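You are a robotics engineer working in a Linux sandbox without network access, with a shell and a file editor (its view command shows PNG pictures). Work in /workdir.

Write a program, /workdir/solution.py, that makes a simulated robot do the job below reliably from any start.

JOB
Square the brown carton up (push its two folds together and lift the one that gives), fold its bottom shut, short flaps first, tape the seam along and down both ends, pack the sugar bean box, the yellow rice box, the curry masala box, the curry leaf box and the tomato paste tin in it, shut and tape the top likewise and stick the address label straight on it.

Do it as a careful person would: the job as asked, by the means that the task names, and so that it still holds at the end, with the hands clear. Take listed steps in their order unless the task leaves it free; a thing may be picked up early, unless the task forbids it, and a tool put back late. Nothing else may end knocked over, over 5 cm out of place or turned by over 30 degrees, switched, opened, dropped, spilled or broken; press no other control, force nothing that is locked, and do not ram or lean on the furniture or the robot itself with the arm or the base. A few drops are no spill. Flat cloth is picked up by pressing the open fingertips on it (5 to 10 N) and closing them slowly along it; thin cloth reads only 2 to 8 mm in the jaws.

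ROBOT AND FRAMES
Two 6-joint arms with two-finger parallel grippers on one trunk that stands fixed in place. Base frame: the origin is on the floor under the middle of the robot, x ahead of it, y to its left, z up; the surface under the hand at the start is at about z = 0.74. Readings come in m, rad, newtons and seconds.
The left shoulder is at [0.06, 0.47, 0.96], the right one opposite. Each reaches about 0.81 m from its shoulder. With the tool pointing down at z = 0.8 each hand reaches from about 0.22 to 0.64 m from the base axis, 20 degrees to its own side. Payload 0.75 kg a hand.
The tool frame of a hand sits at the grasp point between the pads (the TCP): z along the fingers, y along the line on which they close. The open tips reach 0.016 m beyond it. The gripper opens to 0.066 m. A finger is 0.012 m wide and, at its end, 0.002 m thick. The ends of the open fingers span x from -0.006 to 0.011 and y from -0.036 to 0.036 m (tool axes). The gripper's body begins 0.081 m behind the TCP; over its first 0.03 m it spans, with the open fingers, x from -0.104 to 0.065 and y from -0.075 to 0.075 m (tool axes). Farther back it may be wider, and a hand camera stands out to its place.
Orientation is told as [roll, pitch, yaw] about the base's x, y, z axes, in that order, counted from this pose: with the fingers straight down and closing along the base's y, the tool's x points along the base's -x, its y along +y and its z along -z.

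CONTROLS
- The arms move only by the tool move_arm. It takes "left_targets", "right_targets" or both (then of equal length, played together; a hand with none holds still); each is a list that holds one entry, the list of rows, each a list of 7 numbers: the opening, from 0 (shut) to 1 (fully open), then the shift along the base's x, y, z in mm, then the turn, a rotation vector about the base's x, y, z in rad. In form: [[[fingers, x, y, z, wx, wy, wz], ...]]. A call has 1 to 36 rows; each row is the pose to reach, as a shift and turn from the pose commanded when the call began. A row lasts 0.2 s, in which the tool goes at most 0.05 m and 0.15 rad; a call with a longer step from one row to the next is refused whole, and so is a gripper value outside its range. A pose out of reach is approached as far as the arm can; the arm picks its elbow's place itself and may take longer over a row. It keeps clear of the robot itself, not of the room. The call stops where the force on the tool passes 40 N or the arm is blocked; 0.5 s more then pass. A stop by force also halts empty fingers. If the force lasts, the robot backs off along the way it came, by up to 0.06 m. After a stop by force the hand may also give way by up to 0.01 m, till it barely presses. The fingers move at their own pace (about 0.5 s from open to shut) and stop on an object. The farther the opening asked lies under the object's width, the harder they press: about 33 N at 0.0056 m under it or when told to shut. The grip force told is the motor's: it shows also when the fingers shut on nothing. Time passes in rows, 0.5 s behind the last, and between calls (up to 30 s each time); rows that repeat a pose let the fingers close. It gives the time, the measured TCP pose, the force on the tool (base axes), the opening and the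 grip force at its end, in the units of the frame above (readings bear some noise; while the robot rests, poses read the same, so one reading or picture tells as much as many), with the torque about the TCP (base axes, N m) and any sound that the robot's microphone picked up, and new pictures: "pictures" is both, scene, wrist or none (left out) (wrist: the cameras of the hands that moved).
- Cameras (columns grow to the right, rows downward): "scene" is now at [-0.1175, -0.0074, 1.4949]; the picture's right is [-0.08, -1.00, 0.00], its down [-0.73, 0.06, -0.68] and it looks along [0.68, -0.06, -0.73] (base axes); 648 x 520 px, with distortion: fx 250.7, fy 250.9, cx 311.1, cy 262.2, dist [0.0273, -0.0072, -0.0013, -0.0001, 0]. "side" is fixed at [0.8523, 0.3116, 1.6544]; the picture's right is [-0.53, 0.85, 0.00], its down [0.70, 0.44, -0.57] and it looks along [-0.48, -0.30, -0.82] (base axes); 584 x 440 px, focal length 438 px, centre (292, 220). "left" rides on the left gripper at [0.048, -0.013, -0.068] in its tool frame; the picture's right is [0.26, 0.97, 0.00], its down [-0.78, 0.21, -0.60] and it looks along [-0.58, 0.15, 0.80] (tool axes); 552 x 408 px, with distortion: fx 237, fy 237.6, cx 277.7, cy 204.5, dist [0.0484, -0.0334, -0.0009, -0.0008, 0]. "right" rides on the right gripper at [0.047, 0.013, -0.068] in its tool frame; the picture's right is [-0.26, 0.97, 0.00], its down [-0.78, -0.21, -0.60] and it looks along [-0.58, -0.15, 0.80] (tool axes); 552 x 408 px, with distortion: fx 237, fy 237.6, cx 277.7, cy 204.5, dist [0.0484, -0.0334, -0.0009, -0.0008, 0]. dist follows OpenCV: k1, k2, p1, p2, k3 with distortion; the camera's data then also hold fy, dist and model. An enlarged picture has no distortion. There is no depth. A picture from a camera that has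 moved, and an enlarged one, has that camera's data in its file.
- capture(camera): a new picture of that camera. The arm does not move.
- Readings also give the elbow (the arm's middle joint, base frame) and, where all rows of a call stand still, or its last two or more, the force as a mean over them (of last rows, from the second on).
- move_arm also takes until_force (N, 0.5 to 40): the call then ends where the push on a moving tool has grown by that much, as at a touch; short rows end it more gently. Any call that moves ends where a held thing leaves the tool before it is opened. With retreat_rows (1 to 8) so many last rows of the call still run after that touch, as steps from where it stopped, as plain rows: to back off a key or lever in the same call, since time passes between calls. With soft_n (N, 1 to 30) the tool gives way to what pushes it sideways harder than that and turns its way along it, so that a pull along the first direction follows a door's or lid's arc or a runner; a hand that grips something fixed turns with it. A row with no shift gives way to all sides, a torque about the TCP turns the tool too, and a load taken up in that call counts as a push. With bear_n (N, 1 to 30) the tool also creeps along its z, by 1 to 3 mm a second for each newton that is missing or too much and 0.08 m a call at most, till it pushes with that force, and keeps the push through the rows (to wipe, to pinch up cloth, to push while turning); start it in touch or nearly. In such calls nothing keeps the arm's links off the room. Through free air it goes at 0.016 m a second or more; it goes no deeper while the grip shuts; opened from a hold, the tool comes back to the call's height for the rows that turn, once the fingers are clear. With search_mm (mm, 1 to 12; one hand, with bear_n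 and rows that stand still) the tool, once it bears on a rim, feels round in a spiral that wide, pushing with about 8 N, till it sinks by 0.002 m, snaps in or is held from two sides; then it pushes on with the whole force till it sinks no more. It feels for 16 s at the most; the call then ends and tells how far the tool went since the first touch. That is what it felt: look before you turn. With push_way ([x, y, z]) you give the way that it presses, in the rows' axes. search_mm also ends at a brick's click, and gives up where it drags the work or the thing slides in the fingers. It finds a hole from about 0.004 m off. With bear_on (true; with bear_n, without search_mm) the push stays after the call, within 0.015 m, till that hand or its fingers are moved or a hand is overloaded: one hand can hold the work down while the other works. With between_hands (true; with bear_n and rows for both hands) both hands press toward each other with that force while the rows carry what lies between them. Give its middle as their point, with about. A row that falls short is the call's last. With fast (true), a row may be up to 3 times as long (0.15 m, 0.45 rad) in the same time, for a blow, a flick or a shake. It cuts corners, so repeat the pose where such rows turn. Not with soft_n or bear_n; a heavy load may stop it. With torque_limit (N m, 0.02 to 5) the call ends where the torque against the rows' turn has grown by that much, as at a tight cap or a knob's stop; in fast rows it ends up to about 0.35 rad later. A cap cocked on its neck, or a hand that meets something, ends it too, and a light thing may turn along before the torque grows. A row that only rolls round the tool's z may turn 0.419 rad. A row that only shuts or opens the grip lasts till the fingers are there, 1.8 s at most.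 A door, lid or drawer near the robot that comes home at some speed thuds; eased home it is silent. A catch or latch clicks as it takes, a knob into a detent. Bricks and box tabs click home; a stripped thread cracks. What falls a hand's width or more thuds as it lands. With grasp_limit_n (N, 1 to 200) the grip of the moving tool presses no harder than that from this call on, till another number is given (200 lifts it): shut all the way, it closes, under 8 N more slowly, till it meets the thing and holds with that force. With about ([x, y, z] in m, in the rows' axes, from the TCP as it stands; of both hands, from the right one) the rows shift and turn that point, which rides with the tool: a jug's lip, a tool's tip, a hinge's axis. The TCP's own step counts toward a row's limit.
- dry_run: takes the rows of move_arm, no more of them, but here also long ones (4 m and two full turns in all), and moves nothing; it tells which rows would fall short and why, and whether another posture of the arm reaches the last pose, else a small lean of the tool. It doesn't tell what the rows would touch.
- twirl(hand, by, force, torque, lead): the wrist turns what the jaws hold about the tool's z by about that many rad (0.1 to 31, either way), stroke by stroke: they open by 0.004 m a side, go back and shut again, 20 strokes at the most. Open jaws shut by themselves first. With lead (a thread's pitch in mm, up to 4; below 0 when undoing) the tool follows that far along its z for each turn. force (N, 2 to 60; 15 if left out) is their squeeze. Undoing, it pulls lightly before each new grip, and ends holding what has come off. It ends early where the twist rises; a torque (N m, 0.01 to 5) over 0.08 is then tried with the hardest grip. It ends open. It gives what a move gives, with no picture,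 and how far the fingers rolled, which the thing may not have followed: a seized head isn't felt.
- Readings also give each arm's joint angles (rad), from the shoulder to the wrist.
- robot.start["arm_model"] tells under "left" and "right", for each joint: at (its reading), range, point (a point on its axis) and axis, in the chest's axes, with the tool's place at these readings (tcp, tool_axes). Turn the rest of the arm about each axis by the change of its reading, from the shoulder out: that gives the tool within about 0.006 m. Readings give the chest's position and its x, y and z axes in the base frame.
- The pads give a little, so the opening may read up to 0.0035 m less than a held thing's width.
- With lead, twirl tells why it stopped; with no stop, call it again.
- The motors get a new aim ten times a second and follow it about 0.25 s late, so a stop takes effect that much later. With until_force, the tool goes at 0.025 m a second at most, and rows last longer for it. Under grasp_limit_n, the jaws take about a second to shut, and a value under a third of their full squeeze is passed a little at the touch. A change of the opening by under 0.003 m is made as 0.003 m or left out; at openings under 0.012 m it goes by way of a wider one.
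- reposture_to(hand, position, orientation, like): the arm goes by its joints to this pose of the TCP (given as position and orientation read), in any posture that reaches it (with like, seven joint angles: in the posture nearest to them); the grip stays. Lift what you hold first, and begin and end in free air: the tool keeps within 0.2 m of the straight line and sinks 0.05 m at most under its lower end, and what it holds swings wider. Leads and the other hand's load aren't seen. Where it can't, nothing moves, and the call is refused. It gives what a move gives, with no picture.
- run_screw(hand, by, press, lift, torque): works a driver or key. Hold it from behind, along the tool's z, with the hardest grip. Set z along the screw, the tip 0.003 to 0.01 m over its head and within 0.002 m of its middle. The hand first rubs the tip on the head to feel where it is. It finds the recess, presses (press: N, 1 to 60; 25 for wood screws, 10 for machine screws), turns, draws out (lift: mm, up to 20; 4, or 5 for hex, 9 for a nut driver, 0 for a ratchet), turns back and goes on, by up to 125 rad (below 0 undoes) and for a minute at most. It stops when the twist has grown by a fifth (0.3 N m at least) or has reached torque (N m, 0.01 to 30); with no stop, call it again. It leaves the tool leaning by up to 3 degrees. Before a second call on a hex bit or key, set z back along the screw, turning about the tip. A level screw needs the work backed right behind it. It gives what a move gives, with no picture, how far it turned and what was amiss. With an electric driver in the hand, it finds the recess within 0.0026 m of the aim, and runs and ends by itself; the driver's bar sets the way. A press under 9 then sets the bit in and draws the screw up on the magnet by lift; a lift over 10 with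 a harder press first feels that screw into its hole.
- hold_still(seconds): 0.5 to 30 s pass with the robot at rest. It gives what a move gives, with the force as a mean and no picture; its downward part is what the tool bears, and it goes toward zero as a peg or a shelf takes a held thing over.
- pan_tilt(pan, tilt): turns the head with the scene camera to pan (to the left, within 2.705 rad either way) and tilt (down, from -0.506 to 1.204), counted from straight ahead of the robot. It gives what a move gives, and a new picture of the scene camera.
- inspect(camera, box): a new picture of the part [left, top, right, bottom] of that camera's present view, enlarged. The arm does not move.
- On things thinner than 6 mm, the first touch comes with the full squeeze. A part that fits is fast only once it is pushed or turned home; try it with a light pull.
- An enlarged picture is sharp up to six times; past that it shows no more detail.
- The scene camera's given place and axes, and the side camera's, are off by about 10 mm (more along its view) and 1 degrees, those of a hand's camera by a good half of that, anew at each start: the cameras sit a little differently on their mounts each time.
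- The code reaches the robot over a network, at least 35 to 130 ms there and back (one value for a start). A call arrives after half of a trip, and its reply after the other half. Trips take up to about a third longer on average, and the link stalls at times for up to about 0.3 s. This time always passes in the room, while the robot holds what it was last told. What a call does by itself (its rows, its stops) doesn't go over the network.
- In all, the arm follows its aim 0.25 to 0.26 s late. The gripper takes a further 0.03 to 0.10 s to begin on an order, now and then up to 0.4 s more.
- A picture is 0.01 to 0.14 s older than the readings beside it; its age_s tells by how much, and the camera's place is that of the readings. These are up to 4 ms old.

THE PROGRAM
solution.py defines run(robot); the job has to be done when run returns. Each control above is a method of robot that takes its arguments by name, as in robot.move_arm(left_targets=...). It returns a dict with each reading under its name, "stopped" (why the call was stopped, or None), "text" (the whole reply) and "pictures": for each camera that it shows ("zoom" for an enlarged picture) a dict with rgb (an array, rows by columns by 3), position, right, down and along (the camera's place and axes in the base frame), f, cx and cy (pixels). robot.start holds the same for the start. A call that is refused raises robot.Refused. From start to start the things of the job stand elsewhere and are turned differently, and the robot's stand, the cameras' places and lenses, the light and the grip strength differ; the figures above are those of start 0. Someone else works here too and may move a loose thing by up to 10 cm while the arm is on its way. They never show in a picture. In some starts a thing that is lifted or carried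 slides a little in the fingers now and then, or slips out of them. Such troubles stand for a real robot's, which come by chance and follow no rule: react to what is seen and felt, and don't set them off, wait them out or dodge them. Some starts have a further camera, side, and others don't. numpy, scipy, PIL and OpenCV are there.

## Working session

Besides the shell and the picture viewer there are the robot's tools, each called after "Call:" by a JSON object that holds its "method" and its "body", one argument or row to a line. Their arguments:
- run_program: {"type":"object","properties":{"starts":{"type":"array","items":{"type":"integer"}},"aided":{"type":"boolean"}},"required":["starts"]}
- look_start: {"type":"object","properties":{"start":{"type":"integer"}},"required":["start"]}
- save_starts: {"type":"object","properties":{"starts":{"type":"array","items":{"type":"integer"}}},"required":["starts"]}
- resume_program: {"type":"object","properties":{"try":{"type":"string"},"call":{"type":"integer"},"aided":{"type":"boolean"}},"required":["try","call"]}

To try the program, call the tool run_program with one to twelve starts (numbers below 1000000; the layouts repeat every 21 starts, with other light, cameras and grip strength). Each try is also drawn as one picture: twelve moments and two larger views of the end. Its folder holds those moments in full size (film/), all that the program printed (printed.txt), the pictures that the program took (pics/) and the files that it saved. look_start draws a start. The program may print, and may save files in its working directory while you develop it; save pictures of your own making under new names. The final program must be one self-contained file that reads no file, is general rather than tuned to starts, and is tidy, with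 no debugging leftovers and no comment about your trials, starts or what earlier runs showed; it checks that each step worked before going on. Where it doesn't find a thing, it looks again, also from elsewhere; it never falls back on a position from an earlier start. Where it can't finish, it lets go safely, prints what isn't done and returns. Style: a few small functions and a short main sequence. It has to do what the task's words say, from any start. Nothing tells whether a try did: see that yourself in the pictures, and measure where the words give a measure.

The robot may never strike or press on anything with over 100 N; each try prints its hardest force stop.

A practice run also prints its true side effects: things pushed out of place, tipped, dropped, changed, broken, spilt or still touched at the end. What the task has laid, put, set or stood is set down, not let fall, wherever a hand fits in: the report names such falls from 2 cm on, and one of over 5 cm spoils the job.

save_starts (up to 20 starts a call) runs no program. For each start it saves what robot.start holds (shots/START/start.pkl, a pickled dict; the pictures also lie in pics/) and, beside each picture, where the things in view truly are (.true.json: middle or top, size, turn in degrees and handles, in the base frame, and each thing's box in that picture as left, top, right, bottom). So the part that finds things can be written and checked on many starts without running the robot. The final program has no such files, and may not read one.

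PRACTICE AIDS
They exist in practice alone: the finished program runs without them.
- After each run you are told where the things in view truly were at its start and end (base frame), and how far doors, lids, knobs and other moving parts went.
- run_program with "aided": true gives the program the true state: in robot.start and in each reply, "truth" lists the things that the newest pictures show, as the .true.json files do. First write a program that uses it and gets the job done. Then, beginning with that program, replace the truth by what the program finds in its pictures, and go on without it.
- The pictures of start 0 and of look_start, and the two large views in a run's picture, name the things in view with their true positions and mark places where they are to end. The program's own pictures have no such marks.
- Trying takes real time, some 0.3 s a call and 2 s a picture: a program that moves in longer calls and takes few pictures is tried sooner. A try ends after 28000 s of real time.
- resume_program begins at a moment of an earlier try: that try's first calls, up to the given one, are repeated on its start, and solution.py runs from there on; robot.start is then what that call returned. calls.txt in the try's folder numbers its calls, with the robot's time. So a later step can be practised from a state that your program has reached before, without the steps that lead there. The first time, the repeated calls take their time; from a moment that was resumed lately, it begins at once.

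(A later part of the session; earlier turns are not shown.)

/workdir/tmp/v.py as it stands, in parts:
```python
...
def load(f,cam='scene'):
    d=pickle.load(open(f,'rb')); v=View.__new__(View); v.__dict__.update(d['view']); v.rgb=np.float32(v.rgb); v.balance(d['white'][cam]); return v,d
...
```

```bash
cd /workdir && cat dev/job5.py dev/m.py dev/dbg.py b.sh r.sh l.sh mont.py crop.py; sed -n 60,119p dev/eyes.py; cat tmp/fk.py
```

```text
# ---------------------------------------------------------------- the label

THIRD = 0.038
TOP = 0.0025
LABEL_ACROSS = 0.041


class Label:
    """The address label, pinched by its free end. Its axes start there: along it, to its left, and up."""

    def __init__(self, arm, skew, flip, slope):
        self.arm, self.slope = arm, slope
        self.axes = tool(heading(np.radians(skew)), flip * Z).T
        self.origin = vec(0.005, 0, 0.0165) - self.axes @ vec(0.015 - 0.00005 * abs(skew), -0.0003 * skew, 0)
        self.pitch = rot(np.cross(Z, heading(np.radians(skew))), 13)

    def tool_pose(self, origin, axes):
        R = axes @ self.axes.T
        return origin - R @ self.origin, R

    def taking(self, pose):
        """The way of the hand to the label on its feeder, and the pose to which it lifts it."""
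        axes = about_z(pose[2])
        p, R = self.tool_pose(vec(*pose[:2], TABLE + FEEDER_TOP + 0.006) - 1.5 * THIRD * axes[:, 0], axes @ self.pitch)
        back = 0.03 * unit(R[:, 2] * [1, 1, 0])
        return [(p - back + 0.14 * Z, R), (p - back, R), (p, R), (p + 0.14 * Z, R)]

    def laying(self, box, hang, up=0.0):
        """The tool pose while the label's other end rests on the carton and its loose part slopes by so many degrees."""
        axes = rot(box.w, self.slope) @ np.column_stack([-box.m, box.w, Z])
        fold = box.at(-1.5 * THIRD, LABEL_ACROSS, TOP + 0.001 + up) + 2 * THIRD * rot(box.w, hang) @ box.m
        return self.tool_pose(fold - THIRD * axes[:, 0], axes)

    def measure(self, view):
        """See how the label hangs in the fingers; gives how much of its outline was found."""
        arm = self.arm

        def held(x):
            return self.origin + self.axes @ vec(x[0], x[1], 0), self.axes @ about_z(x[2])

        def shape(x):
            origin, axes = held(x)
            at, axes, parts = arm.p + arm.R @ origin, arm.R @ axes, []
            for bend in (x[3], x[4], x[5]):
                axes = axes @ about_y(bend)
                parts.append(at + block((0, THIRD), (-0.038, 0.038), (0,)) @ axes.T)
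                at = at + THIRD * axes[:, 0]
            return parts

        x, support = fit([view], [LABEL.mask(view, arm.p)], shape, vec(0, 0, 0, 0, 0.22, 0.06), vec(0.005, 0.008, 0.15, 0.05, 0.1, 0.05),
                         (0.025, 0.012, 0.006, 0.004))
        draw(view, f'lab{len(os.listdir("."))}', shape(x)); log('label', (x[:2] * 1000).round(1), np.degrees(x[2:]).round(1), round(support, 2))
        self.origin, self.axes = held(x)
        return support


def plan_label(rig, pose, box):
    """The pinch that has the most room, both at the feeder and on the carton."""
    solids = np.array([STAND, block((0, 1), (-1, 1), (0.6, TABLE)), *on_table(FEEDER[:1], pose), solid((0.247, 0.177, 0.105), box.pose)])

    def merit(skew, flip, slope):
        label = Label(rig.left, skew, flip, slope)
        ways = label.taking(pose), [label.laying(box, hang) for hang in (45, 0)]
        room = [clearance(p + hand_points(opening) @ R.T, solids) for way, opening in zip(ways, (0.026, 0)) for p, R in way]
        margin = min(label.arm.posture(way)[1] for way in ways)
        dbg[skew, flip, slope] = (np.round(room, 3), round(margin, 2))
        return min(*room[:4], 0.008) + min(*room[4:], 0.008) + 0.2 * min(margin, 0.12) - 0.00003 * (abs(skew) + slope)

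    dbg = {}
    best = max(itertools.product(range(30, -91, -15), (1, -1), (30, 38, 46)), key=lambda choice: merit(*choice))
    log(best, dbg[best])
    return Label(rig.left, *best)


def pressing(box, along, across, up):
    return by_tip(box.at(along, LABEL_ACROSS + across, TOP + up), camera_up(0.27 * box.w - Z, box.m, -box.w))


def pat(rig, box, along):
    """Press one half of the label down with both fingertips of the right hand, and stay on it."""
    way = [pressing(box, along, across, up) for across in (0.025, -0.025, 0) for up in (0.014, -0.005, -0.005, 0.014)]
    rig.move({rig.right: way[:-1]}, speed=0.04)
    rig.show('pat', rig.right)


def stick_label(rig, eyes, pose, box):
    left, right = rig.arms
    label = plan_label(rig, pose, box)
    way = label.taking(pose)
    rig.reach(left, way, 0.4, height=0.95)
    rig.go(left, *way[1], speed=0.1, free=True)
    rig.go(left, *way[2], speed=0.04, free=True)
    rig.settle(left)
    rig.go(left, grip=0, hold=4); rig.show('shut', left)
    rig.go(left, *way[3], speed=0.06)
    rig.sweep(left, left.posture([label.laying(box, 45, 0.08), label.laying(box, 0)])[0])
    rig.go(left, *label.laying(box, 45, 0.03), speed=0.08, free=True)
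    rig.settle(left)
    rig.reach(right, [pressing(box, -0.03, -0.05, 0.14), pressing(box, -0.024, 0.025, 0)], 0.62, height=1.0)
    label.measure(eyes.hand(right)); rig.thing('label')
    rig.go(left, *label.laying(box, 45, 0.012), speed=0.04, free=True)
    rig.settle(left)
    rig.move({left: [label.laying(box, hang) for hang in (45, 35, 25, 15, 7, 0)]}, speed=0.03); rig.show('', left); side_view(rig); rig.thing('label')
    rig.go(right, *pressing(box, -0.024, 0.025, 0.025), speed=0.1, free=True)
    pat(rig, box, -0.024); side_view(rig); rig.thing('label')
    rig.go(left, grip=0.2, hold=2)
    back = -0.04 * unit(left.aim_R[:, 2] * [1, 1, 0])
    rig.shift(left, back, speed=0.02); rig.show(); side_view(rig); rig.thing('label')
    rig.shift(left, 0.1 * Z + back / 2, speed=0.08)
    park(rig, left)
    rig.shift(right, 0.025 * Z, speed=0.04)
    pat(rig, box, 0.024); side_view(rig); rig.thing('label')
    rig.shift(right, 0.1 * Z, speed=0.08)
    park(rig, right)


def stages(g):
    eyes=g.eyes; sp=vec(.03,.03,.15); K=g.k
    def see(shape,guess=None): K['box']=locate(eyes,shape,K['box'][:3] if guess is None else guess,sp)[0]; return K['box']
    def tape(box):
        gun=Gun(g,eyes); gun.take(find_gun(eyes.scene(vec(.42,-.36,TABLE),.3))); tape_seam(g,box,gun); gun.put_back()
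    def cal(): park(g); calibrate(g,eyes)
    def clear(): g.bench=Bench(g,eyes); log(g.bench.label,g.bench.gun); clear_place(g,eyes,g.bench)
    def square(): K['box']=square_up(g,eyes)
    def stand(): stand_up(g,K['box']); see(lambda x:carton(x,STANDING),np.r_[SPOT[:2],np.radians(160)])
    def bottom():
        fold_short(g,Box(K['box'],.186)); park(g); see(lambda x:carton(x,STANDING,upper=np.radians([95,0,95,0])))
        fold_long(g,Box(K['box'],.186)); park(g); see(lambda x:carton(x,STANDING,upper=np.radians([95,55,95,55])))
    def tape1():
        box=Box(K['box'],.186); hold_shut(g,box); tape(box); see(lambda x:carton(x,STANDING,upper=SHUT))
        cv2.imwrite('tape1.png',unfold(eyes.scene(box.top,.2),Box(K['box'],.186)))
    def flip():
        tip_on_end(g,Box(K['box'],.186)); set_upright(g,see(lambda x:carton(x,ON_END,upper=SHUT),END_POSE))
        K['box']=find_open(eyes,np.r_[PACKING[:2],np.radians([160,-35,-35])])
    def packing(): K['box']=pack(g,eyes,g.bench,K['box'])
    def top(): fold_top(g,Box(K['box'][:3],.1025),np.degrees(K['box'][[4,3]]))
    def tape2():
        box=Box(K['box'][:3],.1025); tape(box); see(lambda x:carton(x,STANDING,upper=SHUT,lower=SHUT))
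        cv2.imwrite('tape2.png',unfold(eyes.scene(box.top,.2),Box(K['box'],.1025)))
    def label():
        box=Box(K['box'][:3],.1025); stick_label(g,eyes,find_label(eyes.scene(vec(*g.bench.label[:2],.8),.2)),box)
        see(lambda x:carton(x,STANDING,upper=SHUT,lower=SHUT)); g.thing('label')
        cv2.imwrite('tape3.png',unfold(eyes.scene(box.top,.2),Box(K['box'],.1025)))
    return [cal,clear,square,stand,bottom,tape1,flip,packing,top,tape2,label]
def go(robot,ck=None,until=None):
    g=DRig(robot,ck); S=stages(g); names=[f.__name__ for f in S]
    for f in S[names.index(g.k['stage'])+1 if ck else 0:]:
        try: f()
        except (Failed,robot.Refused) as e:
            import traceback; log('FAILED',f.__name__,repr(e),*[f'{t.name}:{t.lineno}' for t in traceback.extract_tb(e.__traceback__)[1:-2]]); g.show(); g.snap(); g.ang(); return g
        g.k['stage']=f.__name__; g.save()
        if f.__name__==until: break
    return g
# ---- development helpers
import pickle, os
from scipy.optimize import least_squares
np.set_printoptions(precision=4, suppress=True, linewidth=200)
_log=open('log.txt','w',buffering=1)
def log(*a): print(*a,file=_log)
class DRig(Rig):
    def __init__(s,robot,ck=None):
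        s.T={}; s.n=0; s.k={}; s.eyes=None
        Rig.__init__(s,robot)
        if ck:
            d=pickle.load(open('/workdir/runs/'+ck+'.pkl','rb')); e=d.pop('eyes',None); d.pop('cams',None)
            s.left.__dict__.update(d.pop('left')); s.right.__dict__.update(d.pop('right')); s.__dict__.update(d)
            if e:
                s.eyes=Eyes.__new__(Eyes); s.eyes.__dict__.update(e); s.eyes.rig=s; v=View.__new__(View); v.__dict__.update(e['whole']); s.eyes.whole=v
            if 'goods' in s.k:
                b=s.bench=Bench.__new__(Bench); b.rig,b.eyes,b.label,b.gun=s,s.eyes,s.k['label'],s.k['gun']; b.goods={t:s.k['goods'][t.name] for t in GOODS if t.name in s.k['goods']}
        else: s.eyes=Eyes(s)
    def note(s,r):
        s.last=r; s.t=r.get('t',getattr(s,'t',0))
        for t in r.get('truth') or []: s.T[t['name'].replace('brown carton ','')]=t
        if r.get('stopped'): log(f'[{s.n}]  STOP',r['stopped'][:130])
        extra=[l for l in r['text'].split('\n') if not l.startswith(('left_','right_','t:','chest','head','left joints','right joints','stop')) and 'times; it' not in l and l and l!='taken']
        if extra: log(f'[{s.n}]  text:',str(extra)[:200])
        return Rig.note(s,r)
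    def call(s,name,**kw):
        s.n+=1
        try: return Rig.call(s,name,**kw)
        except s.robot.Refused as e: s.n-=1; log(f'[{s.n}] REFUSED',name,e); raise
    def show(s,tag='',*hs):
        for h in hs or s.arms:
            log(f'[{s.n}] {tag} {h.name[0]} p{np.round(h.p,3)} dp{np.round((h.p-h.aim_p)*1000).astype(int)} dR{np.round(np.degrees(rotvec(h.R@h.aim_R.T)),1)} f{np.round(h.force).astype(int)} w{h.width} q{np.round(h.q,1)}')
    def snap(s,cam='scene'): return s.call('capture',camera=cam)
    def zoom(s,p,half): return s.eyes.scene(p,half)
    def ang(s,tag=''):
        sh=lambda n:''.join(w[0] if w!='back' else 'k' for w in n.split()[2:])
        log(f'[{s.n}]',tag,' '.join(sorted(f"{sh(t['name'])}={t['now']:.0f}" for t in s.last.get('truth',[]) if 'now' in t)),*[(t['centre'],t['yaw'],t['tilt']) for t in s.last.get('truth',[]) if t['name']=='brown carton'])
    def thing(s,name):
        t=[t for t in s.last.get('truth',[]) if name in t['name']]
        log(f'[{s.n}]',name,[[a.get(k) for k in ('centre','yaw','tilt')] for a in t])
    def save(s):
        d=dict(s.__dict__); d.pop('robot'); d.pop('last'); d.pop('arms'); d['left']=s.left.__dict__; d['right']=s.right.__dict__
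        if s.eyes: e=d['eyes']=dict(s.eyes.__dict__); e.pop('rig'); e['whole']={k:v for k,v in s.eyes.whole.__dict__.items() if k!='rgb'}
        b=d.pop('bench',None)
        if b: d['k']=dict(d['k'],goods={t.name:p for t,p in b.goods.items()},label=b.label,gun=b.gun)
        pickle.dump(d,open(f'ck{s.n}.pkl','wb')); log('checkpoint',s.n,s.k.get('stage'),round(s.t))
    def keep(s,view,tag,**kw):
        d={k:v for k,v in view.__dict__.items() if k not in('hue','saturation','value')}; d['rgb']=np.uint8(d['rgb'].round())
        pickle.dump(dict(view=d,white=s.eyes.white,truth=s.last.get('truth'),**kw),open(f'v{s.n:03d}_{tag}.pkl','wb'))
def draw(v,name,parts=None,mask=None):
    im=np.clip(v.rgb*1.2,0,255).astype(np.uint8)[...,::-1].copy()
    if mask is not None: cv2.drawContours(im,cv2.findContours(np.uint8(mask),cv2.RETR_LIST,cv2.CHAIN_APPROX_NONE)[0],-1,(0,255,0),1)
    if parts is not None:
        for p in v.project(outline(v,parts)[0]@np.concatenate(parts)): cv2.circle(im,tuple(int(a) for a in p),1,(255,0,255),-1)
    cv2.imwrite(name+'.png',im)
def unfold(v,box,W=.0005):
    """near wall, top and far wall rectified, with cm ticks"""
    a=np.arange(-.09,.09,W); ims=[]
    for kind,r in (('far',np.arange(-.1,0,W)),('top',np.arange(-.122,.122,W)),('near',np.arange(0,-.1,-W))):
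        A,B=np.meshgrid(a,r)
        P=box.top-A[...,None]*box.w+(B[...,None]*box.m+.0025*Z if kind=='top' else (B[...,None]+.0025)*Z+(.122 if kind=='near' else -.122)*box.m)
        im=np.clip(sample(v.rgb,v.project(P))*1.5,0,255).astype(np.uint8)[...,::-1].copy()
        for k in range(0,len(r),int(round(.01/W))): im[k if kind!='far' else -1-k,:8]=255
        im[0]=(0,255,0); ims.append(im)
    return np.vstack(ims)
def hand_look(g,arm,target,along,dist=.25):
    for up in (Z,-Z,Y,-Y,X,-X):
        p,R=g.eyes.aimed(arm,target,along,dist,up); q,m=arm.posture([(p,R)])
        if m>.05: g.anchor(arm,p,R,q); v=g.eyes.hand(arm); park(g,arm); return v
def side_view(g):
    v=View(g.call('inspect',camera='side',box=[215,135,385,265])['pictures']['zoom']); return v
#!/bin/bash
cd /workdir; cat dev/core.py dev/vision.py dev/eyes.py dev/dbg.py dev/job.py dev/job[2-9].py dev/m.py "$@" > solution.py && python3 -m py_compile solution.py
#!/bin/bash
# r.sh [ck|None] [until]
cd /workdir; ck=${1:-None}; [ $ck != None ] && ck="'$ck'"; printf "def run(robot): go(robot,$ck,'${2:-end}')\n" > dev/f0.py; ./b.sh dev/f0.py
#!/bin/bash
# l.sh [width] [count]
for d in $(ls -d /workdir/runs/* | tail -${2:-1}); do echo $(basename $d) $(date +%H:%M); cut -c1-${1:-170} $d/log.txt; done
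import sys,glob,cv2,numpy as np,os
# mont.py run pattern cols width
run=sorted(glob.glob('/workdir/runs/*'),key=os.path.getmtime)[-1] if sys.argv[1]=='last' else glob.glob('/workdir/runs/'+sys.argv[1]+'*')[0]
fs=[]
for pat in sys.argv[2].split(','): fs+=sorted(glob.glob(run+'/'+(pat if '/' in pat else 'pics/'+pat)+('' if pat.endswith('g') else '*.png')))
cols=int(sys.argv[3]) if len(sys.argv)>3 else 3; W=int(sys.argv[4]) if len(sys.argv)>4 else 480; H=int(W*.78)
ims=[]
if os.path.exists('/workdir/tmp/m.png'): os.remove('/workdir/tmp/m.png')
for f in fs:
    im=cv2.imread(f)
    if os.environ.get('UP') and os.path.exists(f[:-4]+'.json'):
        import json; c=json.load(open(f[:-4]+'.json')); c=c.get('camera',c) if isinstance(c.get('camera'),dict) else c
        a=np.degrees(np.arctan2(c['right'][2],-c['down'][2]))
        if abs(a)>8 and abs(c['along'][2])<.9: im=cv2.warpAffine(im,cv2.getRotationMatrix2D((im.shape[1]/2,im.shape[0]/2),a,1),im.shape[1::-1])
    k=min(W/im.shape[1],H/im.shape[0]); im=cv2.resize(im,None,fx=k,fy=k,interpolation=cv2.INTER_AREA)
    g=np.clip(110/max(im.mean(),1),1,1.8); im=np.clip(255*(im/255.)**(1/g**.8),0,255).astype(np.uint8)
    c=np.zeros((H,W,3),np.uint8); c[:im.shape[0],:im.shape[1]]=im[:H,:W]
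    cv2.putText(c,os.path.basename(f)[:-4],(3,14),0,.5,(0,255,255),1); ims.append(c)
while len(ims)%cols: ims.append(np.zeros((H,W,3),np.uint8))
cv2.imwrite('/workdir/tmp/m.png',np.vstack([np.hstack(ims[i:i+cols]) for i in range(0,len(ims),cols)])); print(run,len(fs))
import sys,cv2,glob,numpy as np,os
run=sorted(glob.glob('/workdir/runs/*'),key=os.path.getmtime)[-1] if sys.argv[1]=='last' else glob.glob('/workdir/runs/'+sys.argv[1]+'*')[0]
fs=[f for p in sys.argv[2].split(',') for f in sorted(glob.glob(run+'/pics/'+p+'_scene.png'))]; cols=int(sys.argv[3]); k=float(sys.argv[4]) if len(sys.argv)>4 else 2
ims=[cv2.putText(cv2.resize(np.uint8(255*(cv2.imread(f)[190:350,215:415]/255.)**.75),None,fx=k,fy=k,interpolation=cv2.INTER_CUBIC),os.path.basename(f)[:3],(3,14),0,.5,(0,255,255),1) for f in fs]
while len(ims)%cols: ims.append(ims[0]*0)
cv2.imwrite('/workdir/tmp/m.png',np.vstack([np.hstack(ims[i:i+cols]) for i in range(0,len(ims),cols)]))
            q = wrap(q * [1, 1, 1, 1, -1, 1] + [0, 0, 0, np.pi, 0, np.pi])
        if arm.margin(q) > 0.15 and all(0.15 < at[0] < 0.52 and at[1] * arm.side < 0.15 and at[2] > 0.95
                                        for at in (p, p - 0.2 * R[:, 2])):
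            postures.append(q)
        if len(postures) == count:
            break
    shots = []
    while postures:
        q = postures.pop(int(np.argmin([norm(q - arm.q) for q in postures])))
        try:
            rig.assume(arm, q)
        except rig.robot.Refused:
            continue
        shots.append((eyes.hand(arm), arm, arm.q - arm.offset))
    park(rig, arm)
    white = eyes.white.setdefault(arm.name, table_colour([view for view, _, _ in shots]))
    return [(view.balance(white), arm, q) for view, arm, q in shots]


def locate_flat(eyes):
    view = eyes.scene(half=0.5)
    guess = find_flat(view)
    view = eyes.scene(vec(*guess[:2], TABLE), 0.3)
    return fit([view], [card_mask(view)], flat, guess, vec(0.03, 0.03, 0.1))[0], view


def calibrate(rig, eyes):
    """Find the joints' and cameras' true zero from views of the flat carton."""
    dice = np.random.RandomState(0)
    for _ in range(3):
        pose, scene = locate_flat(eyes)
        shots = [shot for arm in rig.arms for shot in survey(rig, eyes, arm, vec(*pose[:2], TABLE), dice)]
        if norm((locate_flat(eyes)[0] - pose) * [1, 1, 0.2]) > 0.003:
            continue

        def place(x):
            fix = dict(zip(rig.arms, x[9:].reshape(2, 12)))
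            return [eyes.on_head(scene, x[3:9])] + [
                eyes.on_hand(view, arm.name, *chain(arm.side, q + fix[arm][:6])[:2], fix[arm][6:]) for view, arm, q in shots]

        views = [scene] + [view for view, _, _ in shots]
        spread = np.r_[0.03, 0.03, 0.1, [0.012] * 3, [0.02] * 3, ([0.04] * 6 + [0.005] * 3 + [0.008] * 3) * 2]
        x, support = fit(views, [card_mask(v) for v in views], flat, np.r_[pose, np.zeros(30)],
                         spread, (0.08, 0.05, 0.03, 0.015, 0.008, 0.004, 0.003), place)
        log('calibration', round(support, 2), len(shots), x[:3])
        if support > 0.5:
            eyes.fix['scene'] = x[3:9]
            for arm, fix in zip(rig.arms, x[9:].reshape(2, 12)):
                arm.rezero(fix[:6])
                eyes.fix[arm.name] = fix[6:]
            return
    raise Failed('the flat carton was not seen well enough')


def locate(eyes, shape, guess, spread):
    """Fit a shape of the carton to the scene camera's view."""
    view = eyes.scene(np.concatenate(shape(guess)).mean(0), 0.3)
    x, support = fit([view], [card_mask(view)], shape, guess, spread, (0.06, 0.03, 0.015, 0.008, 0.004))
    draw(view, f'fit{eyes.rig.n:03d}', shape(x)); eyes.rig.keep(view, 'box', x=x); log('locate', x[:2].round(4), np.degrees(x[2:]).round(1), round(support, 2)); eyes.rig.ang()
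    return x, support
import json,sys,glob,pickle,os
for f in ('core','vision','eyes','fake','job','job2','job3'):
    if os.path.exists(f'dev/{f}.py'): exec(open(f'dev/{f}.py').read())
np.set_printoptions(precision=3,suppress=True,linewidth=200)
def truth(n):
    T={t['name']:t for f in glob.glob(f'shots/{n}/pics/*.true.json') for t in json.load(open(f))['things']}
    t=T['brown carton back wall']; a=unit(t['axis']); yaw=np.arctan2(a[0],-a[1]); yaw=wrap(yaw+np.pi/2,np.pi)-np.pi/2; u=heading(yaw)
    T['flat']=np.r_[vec(*t['centre'][:2])-.085*u[:2],yaw]
    return T
def log(*a): pass
Gun.measure=lambda s:1
G=pickle.load(open('tmp/guns.pkl','rb'))
def trial(g,f):
    g.worst=9
    try: f()
    except Failed as e: return 'FAIL'
    return f'{g.worst:5.2f}{g.where[0][0]}'
```

```bash
cd /workdir && ls runs | tail -8; cut -c1-190 runs/069_start1/log.txt | head -150
```

```text
067_start0
068_start0
069_start1
069_start2
069_start3
069_start4
069_start5
069_start6
calibration 0.78 24 [ 0.4259  0.0381 -1.5817]
checkpoint 56 cal 62
[ 0.6444  0.3448 -0.0113] [ 0.3825 -0.313   0.1575]
checkpoint 72 clear 67
[84] down l p[0.409 0.264 0.756] dp[ 1 -4  4] dR[-0.3 -0.3  0.3] f[-6  2 11] w0.0 q[0.4 0.5 2.  0.6 0.6 1.5]
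[84] down r p[ 0.404 -0.192  0.757] dp[ 0 -1  5] dR[ 0.   0.3 -0.2] f[-7 -7 14] w0.0 q[0.6 0.6 1.9 0.5 0.6 1.7]
-0.0004 [0.0008, 0.0025] [ 3.3 -4.6  8. ] [ 1.4  1.6 -4.4]
0.0004 [-0.0, -0.001] [-4.2  2.   4.7] [-3.6 -3.7  1.7]
0.0033 [-0.0001, -0.0013] [-8.   7.9 10.1] [-4.3 -2.6  1.5]
0.0045 [-0.0003, -0.0004] [-6.6  8.5  7.4] [-5.5 -4.1  1.5]
0.0052 [-0.0002, -0.0003] [-7.8 12.1 10.4] [-5.4 -4.8  1.4]
0.0118 [-0.0003, -0.0046] [-7.3 15.7 12. ] [ -4.7 -12.4   2. ]
0.0148 [-0.0003, -0.0023] [-7.3 18.3 13.2] [ -0.9 -13.7  -4.5]
[93] push l p[0.411 0.257 0.756] dp[ 3 17  0] dR[0.6 0.1 0.9] f[-7 18 13] w0.0 q[0.4 0.5 2.  0.5 0.6 1.6]
[93] push r p[ 0.405 -0.177  0.76 ] dp[  1 -13  -8] dR[-1.2  1.  -0.3] f[ -1 -14  -4] w0.0 q[0.6 0.6 1.8 0.4 0.6 1.8]
[95]  kw=178 lbf=0 ltf=0 lw=2 rbf=-0 rtf=-0 rw=2 ([0.432, 0.127, 0.744], -91.0, 1)
[97]  kw=178 lbf=0 ltf=0 lw=2 rbf=-0 rtf=-0 rw=2 ([0.432, 0.127, 0.748], -91.0, 2)
[99]  kw=178 lbf=0 ltf=0 lw=2 rbf=-0 rtf=-0 rw=2 ([0.433, 0.128, 0.752], -91.0, 4)
[100] 22 l p[0.413 0.26  0.756] dp[ 2 14 -2] dR[0.8 0.  0.4] f[ 5 10  0] w0.0 q[0.4 0.5 2.  0.6 0.6 1.5]
[100] 22 r p[ 0.411 -0.17   0.811] dp[  6 -16  -4] dR[-1.3  0.6 -0.6] f[  0 -14  -2] w0.0 q[0.6 0.5 1.8 0.4 0.7 1.9]
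locate [0.4313 0.0414] [-90.7  15.2] 0.26
[101]  kw=178 lbf=0 ltf=0 lw=2 rbf=-0 rtf=-0 rw=2 ([0.432, 0.13, 0.758], -90.0, 8)
[114] down l p[0.414 0.272 0.756] dp[ 1 -4  4] dR[-0.4 -0.4  0.1] f[-4  0 12] w0.0 q[0.4 0.5 2.  0.6 0.6 1.4]
[114] down r p[ 0.401 -0.186  0.757] dp[-1 -3  5] dR[0.1 0.2 0.1] f[-11 -10  16] w0.0 q[0.6 0.6 1.9 0.5 0.6 1.8]
-0.0011 [0.0003, 0.0001] [ 4.8 -5.6  7.6] [-4.9 -3.7  2.3]
0.0014 [-0.0003, 0.0013] [-8.2  5.7  8.4] [-5.  -3.8  2.7]
0.0029 [-0.0003, -0.0] [-6.1  7.5  6.7] [-4.6 -3.5  1.8]
0.0027 [-0.0, -0.0007] [-5.6  4.5  4.8] [-4.6 -3.6  2.3]
0.0042 [-0.0003, -0.0009] [-5.1  6.2  5. ] [-5.3 -6.5  3.8]
0.0083 [-0.0004, -0.0007] [-6.4 11.3  5.7] [ -4.8 -10.3   3.3]
0.016 [-0.0003, -0.0008] [-8.5 20.   8.7] [ -6.  -19.8   7.7]
0.0189 [-0.0004, -0.0008] [-9.2 23.5 11.3] [ -8.  -22.8   9.6]
[124] push l p[0.418 0.266 0.756] dp[ 6 21 -2] dR[1.  0.2 1.3] f[-9 24 11] w0.0 q[0.4 0.5 1.9 0.5 0.6 1.5]
[124] push r p[ 0.408 -0.169  0.763] dp[  6 -17  -3] dR[-1.4  0.5 -0.8] f[ -8 -23  10] w0.0 q[0.6 0.6 1.8 0.4 0.6 1.9]
[126]  fbf=0 kw=176 lbf=0 lw=4 rbf=0 rtf=0 rw=4 ([0.443, 0.134, 0.742], -91.0, 0)
[128]  fbf=0 kw=174 lbf=0 lw=6 rbf=0 rtf=0 rw=6 ([0.443, 0.134, 0.742], -91.0, 0)
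[130]  kw=169 lbf=0 ltf=0 lw=11 rbf=0 rtf=0 rw=11 ([0.444, 0.134, 0.742], -91.0, 0)
[131] 22 l p[0.422 0.265 0.756] dp[ 4 13 -1] dR[ 0.6 -0.1  0.7] f[6 8 5] w0.0 q[0.4 0.6 1.9 0.6 0.6 1.5]
[131] 22 r p[ 0.418 -0.16   0.814] dp[  9 -17  -4] dR[-1.4  0.  -1.1] f[  0 -15  -1] w0.0 q[0.6 0.5 1.7 0.3 0.8 2. ]
locate [0.4431 0.0515] [-91.2  19.6] 0.73
[132]  fbf=0 kw=160 lbf=0 ltf=0 lw=20 rbf=0 rw=20 ([0.444, 0.134, 0.742], -90.0, 0)
[133] 87 l p[0.419 0.221 0.77 ] dp[ 3  7 -4] dR[0.6 0.1 0.2] f[2 4 0] w0.0 q[0.4 0.6 1.9 1.  0.7 1.1]
[133] 87 r p[ 0.415 -0.057  0.927] dp[ 4 -1  9] dR[ 0.9 -0.8 -0.2] f[-4 -7  6] w0.0 q[0.8 0.5 1.3 0.2 1.1 2.3]
[134]  kbf=0 kw=88 lbf=0 ltf=0 lw=92 rbf=0 rtf=0 rw=92 ([0.443, 0.087, 0.752], -90.0, 5)
[137] 135 r p[0.417 0.068 0.878] dp[3 2 8] dR[ 0.5 -0.4 -0.3] f[ -6 -10   4] w0.0 q[0.9 1.1 0.4 0.2 1.4 2.5]
[138]  fbf=0 ftf=0 kbf=0 ktf=0 kw=45 rbf=0 rtf=0 rw=135 ([0.443, 0.087, 0.742], -89.0, 0)
locate [0.4427 0.0889] [-89.8  94. ] 0.75
[143]  kbf=0 ktf=0 kw=87 lbf=0 ltf=0 lw=93 ([0.443, 0.088, 0.742], -89.0, 0)
checkpoint 143 square 163
pitch 20 0.24 0.36
[154] pinch l p[0.329 0.209 0.857] dp[ 0 -2 -1] dR[-0.5  0.2 -0. ] f[-2  4  4] w0.0022 q[ 1.3  0.4  2.4 -1.7  1.1  2.8]
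[154] pinch r p[ 0.33  -0.033  0.857] dp[ 1  0 -2] dR[-0.4  0.   0.2] f[-2 -4  2] w0.0026 q[ 1.4  0.7  1.7 -1.5  1.2  2.3]
[155] stood l p[0.373 0.097 1.   ] dp[-2  1 10] dR[-0.7 -0.6 -0.2] f[ 4 -6  3] w0.0022 q[0.8 0.7 0.8 0.3 1.9 0.8]
[155] stood r p[ 0.377 -0.146  0.993] dp[2 1 3] dR[ 0.5 -0.3 -0. ] f[ 3  2 10] w0.0026 q[0.7 0.5 1.1 0.2 1.8 0.7]
locate [ 0.3611 -0.0416] [161.9] 0.55
[163]  fbf=0 ftf=1 kbf=0 kw=92 lbf=0 rbf=1 rw=88 ([0.335, -0.121, 0.876], -19.0, 90)
checkpoint 163 stand 202
[171] held fbf=0 kw=93 lbf=148 ltf=0 lw=87 rbf=152 rtf=0 rw=87 ([0.329, -0.117, 0.876], -20.0, 90)
[171]  l p[ 0.27  -0.009  0.902] dp[7 1 4] dR[-0.5 -0.8  0.3] f[  8 -11   2] w0.0 q[ 1.2  0.6  1.2 -0.1  1.2 -2.2]
[171]  r p[ 0.448 -0.067  0.898] dp[-6  5  1] dR[0.4 0.2 0.5] f[-8 -5  2] w0.0 q[ 0.9  0.7  1.  -0.2  1.3  1.2]
locate [ 0.3597 -0.0408] [160.] 0.59
[176]  fbf=0 ftf=-0 kbf=0 kw=92 lbf=99 rbf=99 rw=88 ([0.329, -0.119, 0.876], -20.0, 90)
[182] held fbf=84 ftf=1 kbf=79 kw=92 lbf=91 lw=88 rbf=93 rw=88 ([0.329, -0.12, 0.876], -20.0, 90)
[182]  l p[ 0.375 -0.002  0.952] dp[ 0 -5 11] dR[-1.5 -0.2 -0.1] f[ 3 -4  9] w0.0 q[0.8 0.6 1.3 0.7 1.1 1.7]
[182]  r p[ 0.347 -0.082  0.949] dp[3 2 8] dR[ 1.1 -0.7 -0.3] f[2 4 9] w0.0 q[0.8 0.1 1.9 0.6 0.5 2.3]
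locate [ 0.3614 -0.0435] [159.7] 0.65
[187]  fbf=50 ftf=1 kbf=48 kw=92 lbf=90 rbf=93 rw=88 ([0.328, -0.121, 0.876], -20.0, 90)
checkpoint 187 bottom 259
[191] hold l p[ 0.284 -0.016  0.943] dp[ 2 -2 15] dR[-1.5 -1.   0.3] f[-1 -4 19] w0.065 q[ 1.2  0.5  1.3 -0.3  1.2 -2.2]
[199] shut r p[ 0.419 -0.309  0.758] dp[-2 -3 -5] dR[-0.4  0.8  0.4] f[0 0 5] w0.0218 q[ 0.6  0.5  2.4 -2.6  0.5 -0.2]
gun [8.7 1.4 1.5] [-0.   0.6 -0.1] 0.39
gun [ 2.4 -0.2 -2.1] [ 0.   1.4 -0.1] 0.55
208 (-0.016, -0.048, 3) [ 0.  2. -0.] [-8. 10. -1.]
[209]  text: ['heard: rip']
209 (0.012, -0.048, 3) [-18.  -3.   1.] [-10.   8.  -2.]
210 (0.012, -0.012, 3) [-17.  -6.  -4.] [ 1. -8. -9.]
211 (0.012, -0.001, 5) [-9. -2.  6.] [-4.  3. -4.]
212 (0.014, 0.002, 8) [-4.  1.  6.] [-7. 10.  2.]
[213]  text: ['heard: rip']
213 (0.03, -0.006, 10) [-9.  2. 15.] [-4.  8.  4.]
[214]  text: ['heard: rip, rip']
214 (0.08, -0.006, 10) [-6.  3. 14.] [-3.  6.  4.]
[218]  text: ['heard: rip, rip']
218 (0.16, -0.006, 15) [-4.  4. 14.] [-2.  6.  2.]
[219]  text: ['heard: rip, rip']
219 (0.23, -0.006, 25) [-10.   6.  12.] [-2. -5.  1.]
[222]  text: ['heard: rip']
222 (0.255, -0.004, 25) [-10.   3.   8.] [-3. -6. -1.]
223 (0.27, -0.004, 30) [ 0. -1. -2.] [-3. -7. -7.]
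224 (0.272, -0.008, 45) [ 1.  1. -2.] [-5. -5. -5.]
225 (0.262, -0.02, 50) [ 1. -1. -3.] [ 0.  1. -2.]
[226]  text: ['heard: rip']
226 (0.246, -0.02, 50) [ 8.  1. -2.] [ 7.  8. -4.]
[227]  text: ['heard: rip']
227 (0.231, -0.022, 50) [15.  1. -5.] [ 9.  7. -4.]
[228]  text: ['heard: rip']
228 (0.231, -0.045, 50) [14.  2. -8.] [6. 0. 0.]
229 (0.231, -0.068, 50) [13.  4. -3.] [ 7. -0.  0.]
230 (0.231, -0.068, 44) [19.  5.  1.] [12.  7. -2.]
231 (0.234, -0.068, 38) [21.  6.  3.] [11.  4. -1.]
232 (0.238, -0.068, 32) [23.  6.  6.] [10.  7.  0.]
233 (0.29, -0.055, 35) [ 0. -0. -4.] [-5. -6. -5.]
[234]  text: ['heard: snap']
234 (0.31, 0.03, 50) [ 1. -1. -3.] [-7. -8. -7.]
[243] gun [[[0.467, -0.281, 0.777], 7.0, 2]]
[243] over r p[ 0.413 -0.307  0.766] dp[-2  0  0] dR[-0.3  0.3  0.3] f[  2   2 -11] w0.0221 q[ 0.6  0.5  2.5 -2.6  0.6 -0.1]
[246] gun [[[0.468, -0.278, 0.769], 8.0, 0]]
[246] down r p[ 0.415 -0.304  0.757] dp[0 2 3] dR[ 0.4 -0.4  0.3] f[ 4  2 -4] w0.0218 q[ 0.6  0.5  2.4 -2.6  0.7 -0.1]
locate [ 0.3605 -0.0459] [159.9] 0.63
[250]  fbf=89 ftf=1 kbf=90 kw=92 lbf=91 rbf=93 rw=88 ([0.328, -0.124, 0.876], -20.0, 90)
checkpoint 251 tape1 377
lag 0.0 0.0005 [-1.1  1.9  1.5] [-2.1 -2.1  2.6]
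lag 0.006 0.0054 [-1.6 13.6  3.9] [ -6.4 -14.7   6.5]
lag 0.0101 0.0098 [-0.3 21.5  3.9] [ -9.3 -22.4   7.4]
[264] 0.0098 fbf=89 ftf=-1 kbf=90 ktf=0 kw=92 lbf=91 lw=88 rbf=93 ([0.356, -0.12, 0.934], -17.0, 91)
[264]  l p[0.402 0.065 0.96 ] dp[14 11 -3] dR[0.1 0.4 1.7] f[ 2 15 -3] w0.0659 q[ 0.5  0.6  1.7 -1.4 -1.4  1.3]
[264]  r p[ 0.336 -0.134  0.961] dp[ 3 -5 -3] dR[-0.2  0.5 -0.8] f[ -5 -13  -6] w0.0659 q[ 0.6  0.3  2.4 -0.7 -1.2  0.8]
[266] 0.0090 fbf=89 ftf=-1 kbf=90 ktf=0 kw=92 lbf=91 lw=88 rbf=92 ([0.377, -0.117, 0.931], -12.0, 89)
[266]  l p[0.426 0.064 0.964] dp[12 11  1] dR[ 0.1 -0.3  1.5] f[-4 13  1] w0.0656 q[ 0.5  0.7  1.6 -1.4 -1.4  1.9]
[266]  r p[ 0.372 -0.137  0.961] dp[ 2 -5 -1] dR[ 0.   0.4 -0.6] f[ -6 -12   2] w0.0659 q[ 0.5  0.3  2.3 -0.9 -1.2  1.4]
[268] 0.0088 fbf=89 ftf=-1 kbf=90 ktf=0 kw=92 lbf=90 lw=88 rbf=92 ([0.401, -0.117, 0.869], 81.0, 90)
[268]  l p[0.453 0.066 0.893] dp[11 10  0] dR[ 0.3 -0.3  1.4] f[-6 12  3] w0.0659 q[ 0.5  0.9  1.5 -1.4 -1.4  2.3]
[268]  r p[ 0.412 -0.139  0.894] dp[ 4 -6  1] dR[ 0.4  0.4 -1. ] f[ -5 -11   6] w0.0659 q[ 0.4  0.6  2.1 -1.  -1.4  1.9]
locate [ 0.4103 -0.0374] [170.2] 0.39
[272]  fbf=89 ftf=-1 ktf=0 kw=92 lbf=90 ltf=0 lw=88 ([0.397, -0.116, 0.863], 80.0, 88)
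[281]  text: ["right hand out of reach, approached as far as the arm can: row 1 (row 1: the arm would meet the robot's body; short by 0.009 m and 0.017 rad)"]
[282] pinch l p[0.268 0.075 0.88 ] dp[ 1 -1 -1] dR[-0.2  0.4 -0. ] f[0 3 2] w0.0 q[ 1.5  0.6  2.1 -1.6  1.3  2.6]
[282] pinch r p[ 0.23  -0.094  0.881] dp[ 0  0 -2] dR[-0.1  0.2  0.4] f[-1  2  2] w0.0 q[ 1.6  0.6  1.8 -1.3  1.5  2.5]
[284]  fbf=89 ftf=-1 ktf=0 kw=92 lbf=90 ltf=4 lw=88 rtf=1 ([0.417, -0.123, 0.863], 25.0, 88)
[284] stood l p[0.438 0.07  0.894] dp[ 0 -2 -8] dR[ 0.2  0.9 -0.2] f[-3  2  2] w0.0 q[0.6 0.8 0.9 0.5 1.5 0.2]
[284] stood r p[ 0.358 -0.149  0.891] dp[  0  -3 -11] dR[-0.1 -0.3  1. ] f[0 0 3] w0.0 q[0.6 0.3 1.9 0.7 0.8 0.5]
[286]  fbf=89 ftf=-1 ktf=0 lbf=90 ltf=2 rbf=91 rtf=1 ([0.417, -0.123, 0.863], 24.0, 88)
[286] splay l p[0.447 0.095 0.865] dp[ 1 -3 -8] dR[ 0.3  0.4 -0.5] f[1 0 1] w0.0 q[ 0.4  0.9  1.1  1.1  1.5 -0.4]
[286] splay r p[ 0.348 -0.176  0.863] dp[  0  -4 -10] dR[-0.4 -0.4  0.4] f[1 1 2] w0.0 q[ 0.4  0.4  2.3  1.8  1.  -1. ]
locate [ 0.3495 -0.0334] [159.3 -17.2 -43.1] 0.05
[293]  fbf=89 ftf=-1 kbf=90 lbf=90 ltf=2 lw=88 rbf=91 ([0.417, -0.123, 0.863], 24.0, 88)
checkpoint 293 flip 451
sugar bean box [0.3425 0.3248 0.1729] left 0.01
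  seen [0.3395 0.3251 0.1761] 0.9439252336448598
[298] sugar bean box [[[0.339, 0.327, 0.761], 10.0, 0]]
[301] down l p[0.337 0.326 0.775] dp[-1  1 -1] dR[-0.1  0.1 -0.2] f[ 3 -1  3] w0.0659 q[ 0.4  0.4  2.1  0.1  0.8 -2.7]
drop 0.0053
[308] set l p[ 0.299 -0.01   0.785] dp[-1  1 -1] dR[ 0.3  0.2 -0. ] f[ 2 -3  0] w0.055 q[1.1 1.1 0.6 0.  1.7 2.3]
locate [ 0.3293 -0.0567] [156.8   3.5 -40.8] 0.08
[312]  fbf=89 ftf=-1 lbf=90 ltf=18 lw=88 ([0.478, -0.168, 0.863], 57.0, 88)
yellow rice box [0.4317 0.4528 1.0567] left 0.01
  seen None 0.336734693877551
[317] yellow rice box [[[0.391, 0.41, 0.761], -114.0, 0]]
RETRY the yellow rice box was not where it had been seen
yellow rice box [0.3789 0.386  1.1281] left 0.01
```

```bash
cd /workdir && cut -c1-200 runs/069_start3/log.txt | head -40; cut -c1-200 runs/069_start4/log.txt | head -40; cat runs/069_start1/printed.txt | head -30
```

```text
calibration 0.64 24 [ 0.3151 -0.027  -1.4783]
checkpoint 56 cal 68
[0.615  0.3177 0.5378] [ 0.4101 -0.361   0.2068]
checkpoint 71 clear 73
[116] down l p[0.276 0.197 0.755] dp[ 2 -3  3] dR[-0.3 -0.8 -0.3] f[-4  7 13] w0.0 q[0.8 0.4 2.3 0.8 0.3 1.7]
[116] down r p[ 0.315 -0.258  0.755] dp[-1  0  3] dR[0.1 0.3 0.5] f[ -8 -11  26] w0.0 q[0.5 0.4 2.3 0.7 0.4 1.3]
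-0.0002 [0.0001, 0.0001] [-4.6  6.9  8.1] [ 0.4  0.  -3. ]
0.0018 [0.0001, -0.0024] [-7.5 11.  10.9] [-2.7 -2.9  2.4]
0.0025 [0.0003, 0.0023] [-5.3 13.7 13.4] [-0.5 -0.4 -4. ]
0.0027 [0.0001, -0.0005] [-4.3 13.8 12. ] [-3.7 -2.8  3.2]
0.0047 [0.0002, -0.002] [-4.1 16.8 12. ] [-1.7 -8.3  4.1]
0.0086 [0.0001, -0.0002] [-8.3 25.  21.5] [  0.1 -11.9  -3.9]
[125]  STOP stopped in row 2 (left hand): the force on the tool passed its limit at 51 N (the readings are from after the stop); the commanded
FAILED square Failed('stopped in row 2 (left hand): the force on the tool passed its limit at 51 N (the readings are from after the stop); the commanded pose is now the measured one') square:1675 squa
[125]  l p[0.278 0.186 0.756] dp[0 0 0] dR[0. 0. 0.] f[-4 10 10] w0.0 q[0.8 0.4 2.3 0.7 0.3 1.8]
[125]  r p[ 0.315 -0.249  0.759] dp[0 0 0] dR[0. 0. 0.] f[ 3 -2 -1] w0.0 q[0.6 0.4 2.3 0.7 0.4 1.4]
[126]  fbf=0 ftf=0 kbf=-0 ktf=0 kw=178 lbf=0 ltf=0 lw=2 ([0.311, 0.057, 0.742], -86.0, 0)
calibration 0.75 24 [ 0.3708 -0.1041 -1.2213]
checkpoint 56 cal 66
[0.5611 0.3141 0.2432] [ 0.2983 -0.4481  0.1644]
checkpoint 74 clear 71
[86] down l p[0.274 0.101 0.756] dp[ 1 -3  4] dR[-0.1 -0.1 -0.2] f[-5 11 13] w0.0 q[1.  0.5 2.  0.2 0.3 2.7]
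[86] down r p[ 0.429 -0.325  0.755] dp[-1  2  2] dR[ 0.2  0.2 -0.3] f[-8 -2 10] w0.0 q[0.2 0.6 1.9 0.5 0.8 1.1]
-0.0014 [0.0025, -0.0001] [-1.1  0.4 -3.9] [ 4.4  0.3 -2.8]
-0.0001 [-0.0003, 0.0003] [-4.6 13.5 13.3] [ 3.8 -0.1 -3.1]
0.0017 [-0.0002, 0.0005] [-9.4 20.2 19.6] [ 4.8  0.4 -2.8]
0.0024 [-0.0003, 0.0007] [-10.4  21.1  20.5] [ 3.4  0.3 -2.5]
0.0052 [-0.0003, 0.0006] [-10.6  21.5  18.6] [ 3.5 -7.1  4.2]
[94]  STOP stopped in row 2 (left hand): the force on the tool passed its limit at 41 N (the readings are from after the stop); the commanded
FAILED square Failed('stopped in row 2 (left hand): the force on the tool passed its limit at 41 N (the readings are from after the stop); the commanded pose is now the measured one') square:1675 squa
[94]  l p[0.281 0.093 0.757] dp[0 0 0] dR[0. 0. 0.] f[2 0 1] w0.0003 q[1.  0.5 2.  0.2 0.4 2.8]
[94]  r p[ 0.431 -0.318  0.761] dp[0 0 0] dR[0. 0. 0.] f[2 0 1] w0.0 q[0.2 0.6 1.9 0.5 0.7 1.1]
[95]  fbf=0 kbf=0 ktf=0 kw=178 lbf=0 ltf=-0 lw=2 ([0.343, -0.026, 0.742], -71.0, 0)
```

```bash
cd /workdir && sed -n 1,200p runs/069_start2/log.txt | grep -n -i -E "gun|shut|over|down|text|STOP|REFUSED|checkpoint" | cut -c1-230 | head -40; python3 - <<'E'
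import pickle,numpy as np
np.set_printoptions(precision=3,suppress=True)
G=pickle.load(open('tmp/guns.pkl','rb'))
print(G if not isinstance(G,dict) else '\n'.join(f'{k} {v}' for k,v in G.items()))
E
cat dev/fake.py; tail -20 runs/069_start2/printed.txt; ls runs/069_start2 | head -50
```

```text
2:checkpoint 56 cal 66
4:checkpoint 72 clear 72
5:[84] down l p[0.314 0.127 0.756] dp[-1 -2  4] dR[-0.1  0.1 -0.2] f[-5 11 18] w0.0 q[0.9 0.5 2.  0.5 0.4 2.2]
6:[84] down r p[ 0.392 -0.325  0.755] dp[-2 -2  3] dR[-0.1  0.7  0. ] f[-10  -9  21] w0.0 q[0.2 0.5 2.1 0.5 0.6 1.2]
30:checkpoint 112 square 135
38:checkpoint 131 stand 173
49:checkpoint 155 bottom 232
51:[165]  text: ["right hand out of reach, approached as far as the arm can: row 1 (row 1: the arm would meet the robot's body; short by 0.003 m and 0.0 rad)"]
52:[166] shut r p[ 0.342 -0.483  0.762] dp[ 0 -1 -1] dR[-0.1  0.1  0.1] f[2 0 5] w0.0218 q[ 0.   0.5  2.8 -3.   0.9  0. ]
53:gun [1.4 0.4 0.5] [-0.  -2.5 -0. ] 0.41
54:gun [ 1.  0. -1.] [ 0.1  0.9 -0. ] 0.76
56:[176]  text: ['heard: rip']
58:[177]  text: ['heard: rip']
60:[178]  text: ['heard: rip']
64:[181]  text: ['heard: rip']
66:[185]  text: ['heard: rip, rip']
68:[186]  text: ['heard: rip, rip']
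75:[194]  text: ['heard: rip']
77:[195]  text: ['heard: rip']
84:[201]  text: ['heard: snap']
86:[206]  text: ["right hand out of reach, approached as far as the arm can: row 30 (row 30: the arm would meet the robot's body; short by 0.014 m and 0.07 rad)"]
87:[210] gun [[[0.388, -0.476, 0.777], -12.0, 5]]
88:[210] over r p[ 0.338 -0.483  0.771] dp[-1 -1 -2] dR[-0.2  0.7 -0.2] f[ -4  -1 -11] w0.0218 q[ 0.2  0.5  2.9 -2.8  1.1  0. ]
89:[213] gun [[[0.388, -0.476, 0.77], -12.0, 2]]
90:[213] down r p[ 0.339 -0.482  0.763] dp[0 0 2] dR[ 1.  -0.3 -0.6] f[ 2  1 -4] w0.0218 q[ 0.2  0.6  2.8 -2.8  1.2  0.1]
91:[215]  text: ["right hand out of reach, approached as far as the arm can: row 1 (row 1: the arm would meet the robot's body; short by 0.014 m and 0.0 rad)"]
94:checkpoint 218 tape1 353
109:[248]  text: ["left hand out of reach, approached as far as the arm can: row 1 (row 1: the arm would meet the robot's body; short by 0.004 m and 0.0 rad)", "right hand out of reach, approached as far as the arm ca
120:checkpoint 260 flip 429
124:[269] down l p[0.28  0.218 0.773] dp[-1  2 -3] dR[ 0.3  0.1 -0. ] f[2 0 2] w0.066 q[ 0.8  0.4  2.1  0.2  0.7 -2.3]
132:[288] down l p[0.459 0.312 0.773] dp[-2  0 -3] dR[ 0.   0.4 -0.1] f[1 0 2] w0.0655 q[ 0.3  0.6  1.8  0.2  0.7 -1.5]
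134:[293]  STOP stopped in row 2 (left hand): the force on the tool passed its limit at 44 N (the readings are from after the stop); the commanded
135:RETRY stopped in row 2 (left hand): the force on the tool passed its limit at 44 N (the readings are from after the stop); the commanded pose is now the measured one
143:[328] down r p[ 0.482 -0.055  0.783] dp[3 2 7] dR[ 0.5 -0.7 -0.3] f[-7 -6  0] w0.066 q[ 0.8  0.9  1.   0.1  1.  -0.4]
151:[348] down l p[0.502 0.19  0.77 ] dp[ 0 -1 -1] dR[ 0.3  0.1 -0.2] f[-6  4  2] w0.066 q[ 0.5  0.8  1.4  0.2  0.9 -1.2]
159:[364] down l p[0.293 0.372 0.769] dp[ 1  0 -1] dR[ 0.2  0.4 -0.1] f[-3  2  3] w0.066 q[ 0.3  0.2  2.6  0.4  0.3 -1.4]
167:[380] down r p[ 0.292 -0.353  0.773] dp[-2  0 -1] dR[-0.1  0.1  0.2] f[2 0 3] w0.0653 q[ 0.4  0.3  2.3  0.1  0.7 -2.8]
169:[385]  STOP stopped in row 10 (right hand): the force on the tool passed its limit at 46 N (the readings are from after the stop); the command
170:RETRY stopped in row 10 (right hand): the force on the tool passed its limit at 46 N (the readings are from after the stop); the commanded pose is now the measured one
171:[392]  text: ["right hand out of reach, approached as far as the arm can: row 18 (row 18: the arm would meet the robot's body; short by 0.005 m and 0.052 rad)"]
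0 [ 0.363 -0.45   0.341]
1 [ 0.354 -0.291  0.187]
2 [ 0.288 -0.477  6.143]
3 [ 0.403 -0.366  0.22 ]
4 [ 0.297 -0.437  0.184]
5 [ 0.351 -0.457  0.458]
6 [ 0.431 -0.514  0.617]
7 [ 0.379 -0.376  0.242]
8 [ 0.333 -0.363  0.164]
9 [ 0.333 -0.399  0.228]
10 [ 0.377 -0.394  0.366]
11 [ 0.336 -0.365  0.174]
12 [ 0.39  -0.463  0.386]
13 [ 0.424 -0.461  0.481]
14 [ 0.427 -0.354  0.313]
15 [ 0.507 -0.438  0.213]
16 [ 0.311 -0.351  0.133]
17 [ 0.394 -0.312  0.266]
18 [ 0.423 -0.348  0.38 ]
19 [ 0.437 -0.448  0.628]
# offline reach check: python3 dev/fake.py  (exec this, then call job functions with FakeRig())
import builtins
def log(*a): print(*a)
class FakeRobot:
    Refused=RuntimeError
class FakeRig(Rig):
    def __init__(s):
        s.left,s.right=Arm('left',-1),Arm('right',1); s.arms=(s.left,s.right); s.k={}; s.n=0; s.worst=9; s.robot=FakeRobot()
        for a in s.arms: s.anchor(a,vec(.33,-.42*a.side,1.05),DOWN,np.zeros(6)+[.2,0,1.5,0,1.5,0]); a.force=np.zeros(3); a.width=.003
    def put(s,a,q):
        a.aim_at(q); a.q=q; a.p,a.R=a.aim_p,a.aim_R; m=a.margin(q)
        if m<s.worst: s.worst=m; s.where=(a.name,a.p.round(3),q.round(2))
    def anchor(s,a,p=None,R=None,like=None): s.put(a,joints_for(a.side,a.aim_p if p is None else p,a.aim_R if R is None else R,a.q if like is None else like))
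    def play(s,rows,**o):
        for a in rows:
            for q,g,w in rows[a]: s.put(a,q); a.grip=g
        return True
    def move(s,paths,**o): o['free']=False; return Rig.move(s,paths,**o)
    def settle(s,*a,**k): pass
    def call(s,*a,**k): pass
    def __getattr__(s,n):
        if n in('call','snap','ang','show','save','zoom','thing'): return lambda *a,**k:None
        raise AttributeError(n)
calls.txt
ck112.pkl
ck131.pkl
ck155.pkl
ck218.pkl
ck260.pkl
ck56.pkl
ck72.pkl
film
film.png
fit101.png
fit112.png
fit131.png
fit144.png
fit155.png
fit170.png
fit174.png
fit217.png
fit239.png
fit260.png
fit279.png
fit339.png
fit357.png
fit373.png
log.txt
pics
printed.txt
solution.py
tape1.png
v101_box.pkl
v112_box.pkl
v131_box.pkl
v144_box.pkl
v155_box.pkl
v170_gun.pkl
v174_gun.pkl
v217_box.pkl
v239_box.pkl
v260_box.pkl
v265_hand.pkl
v279_box.pkl
v284_hand.pkl
v313_hand.pkl
v324_hand.pkl
v339_box.pkl
v344_hand.pkl
v357_box.pkl
v362_hand.pkl
v373_box.pkl
v378_hand.pkl
```

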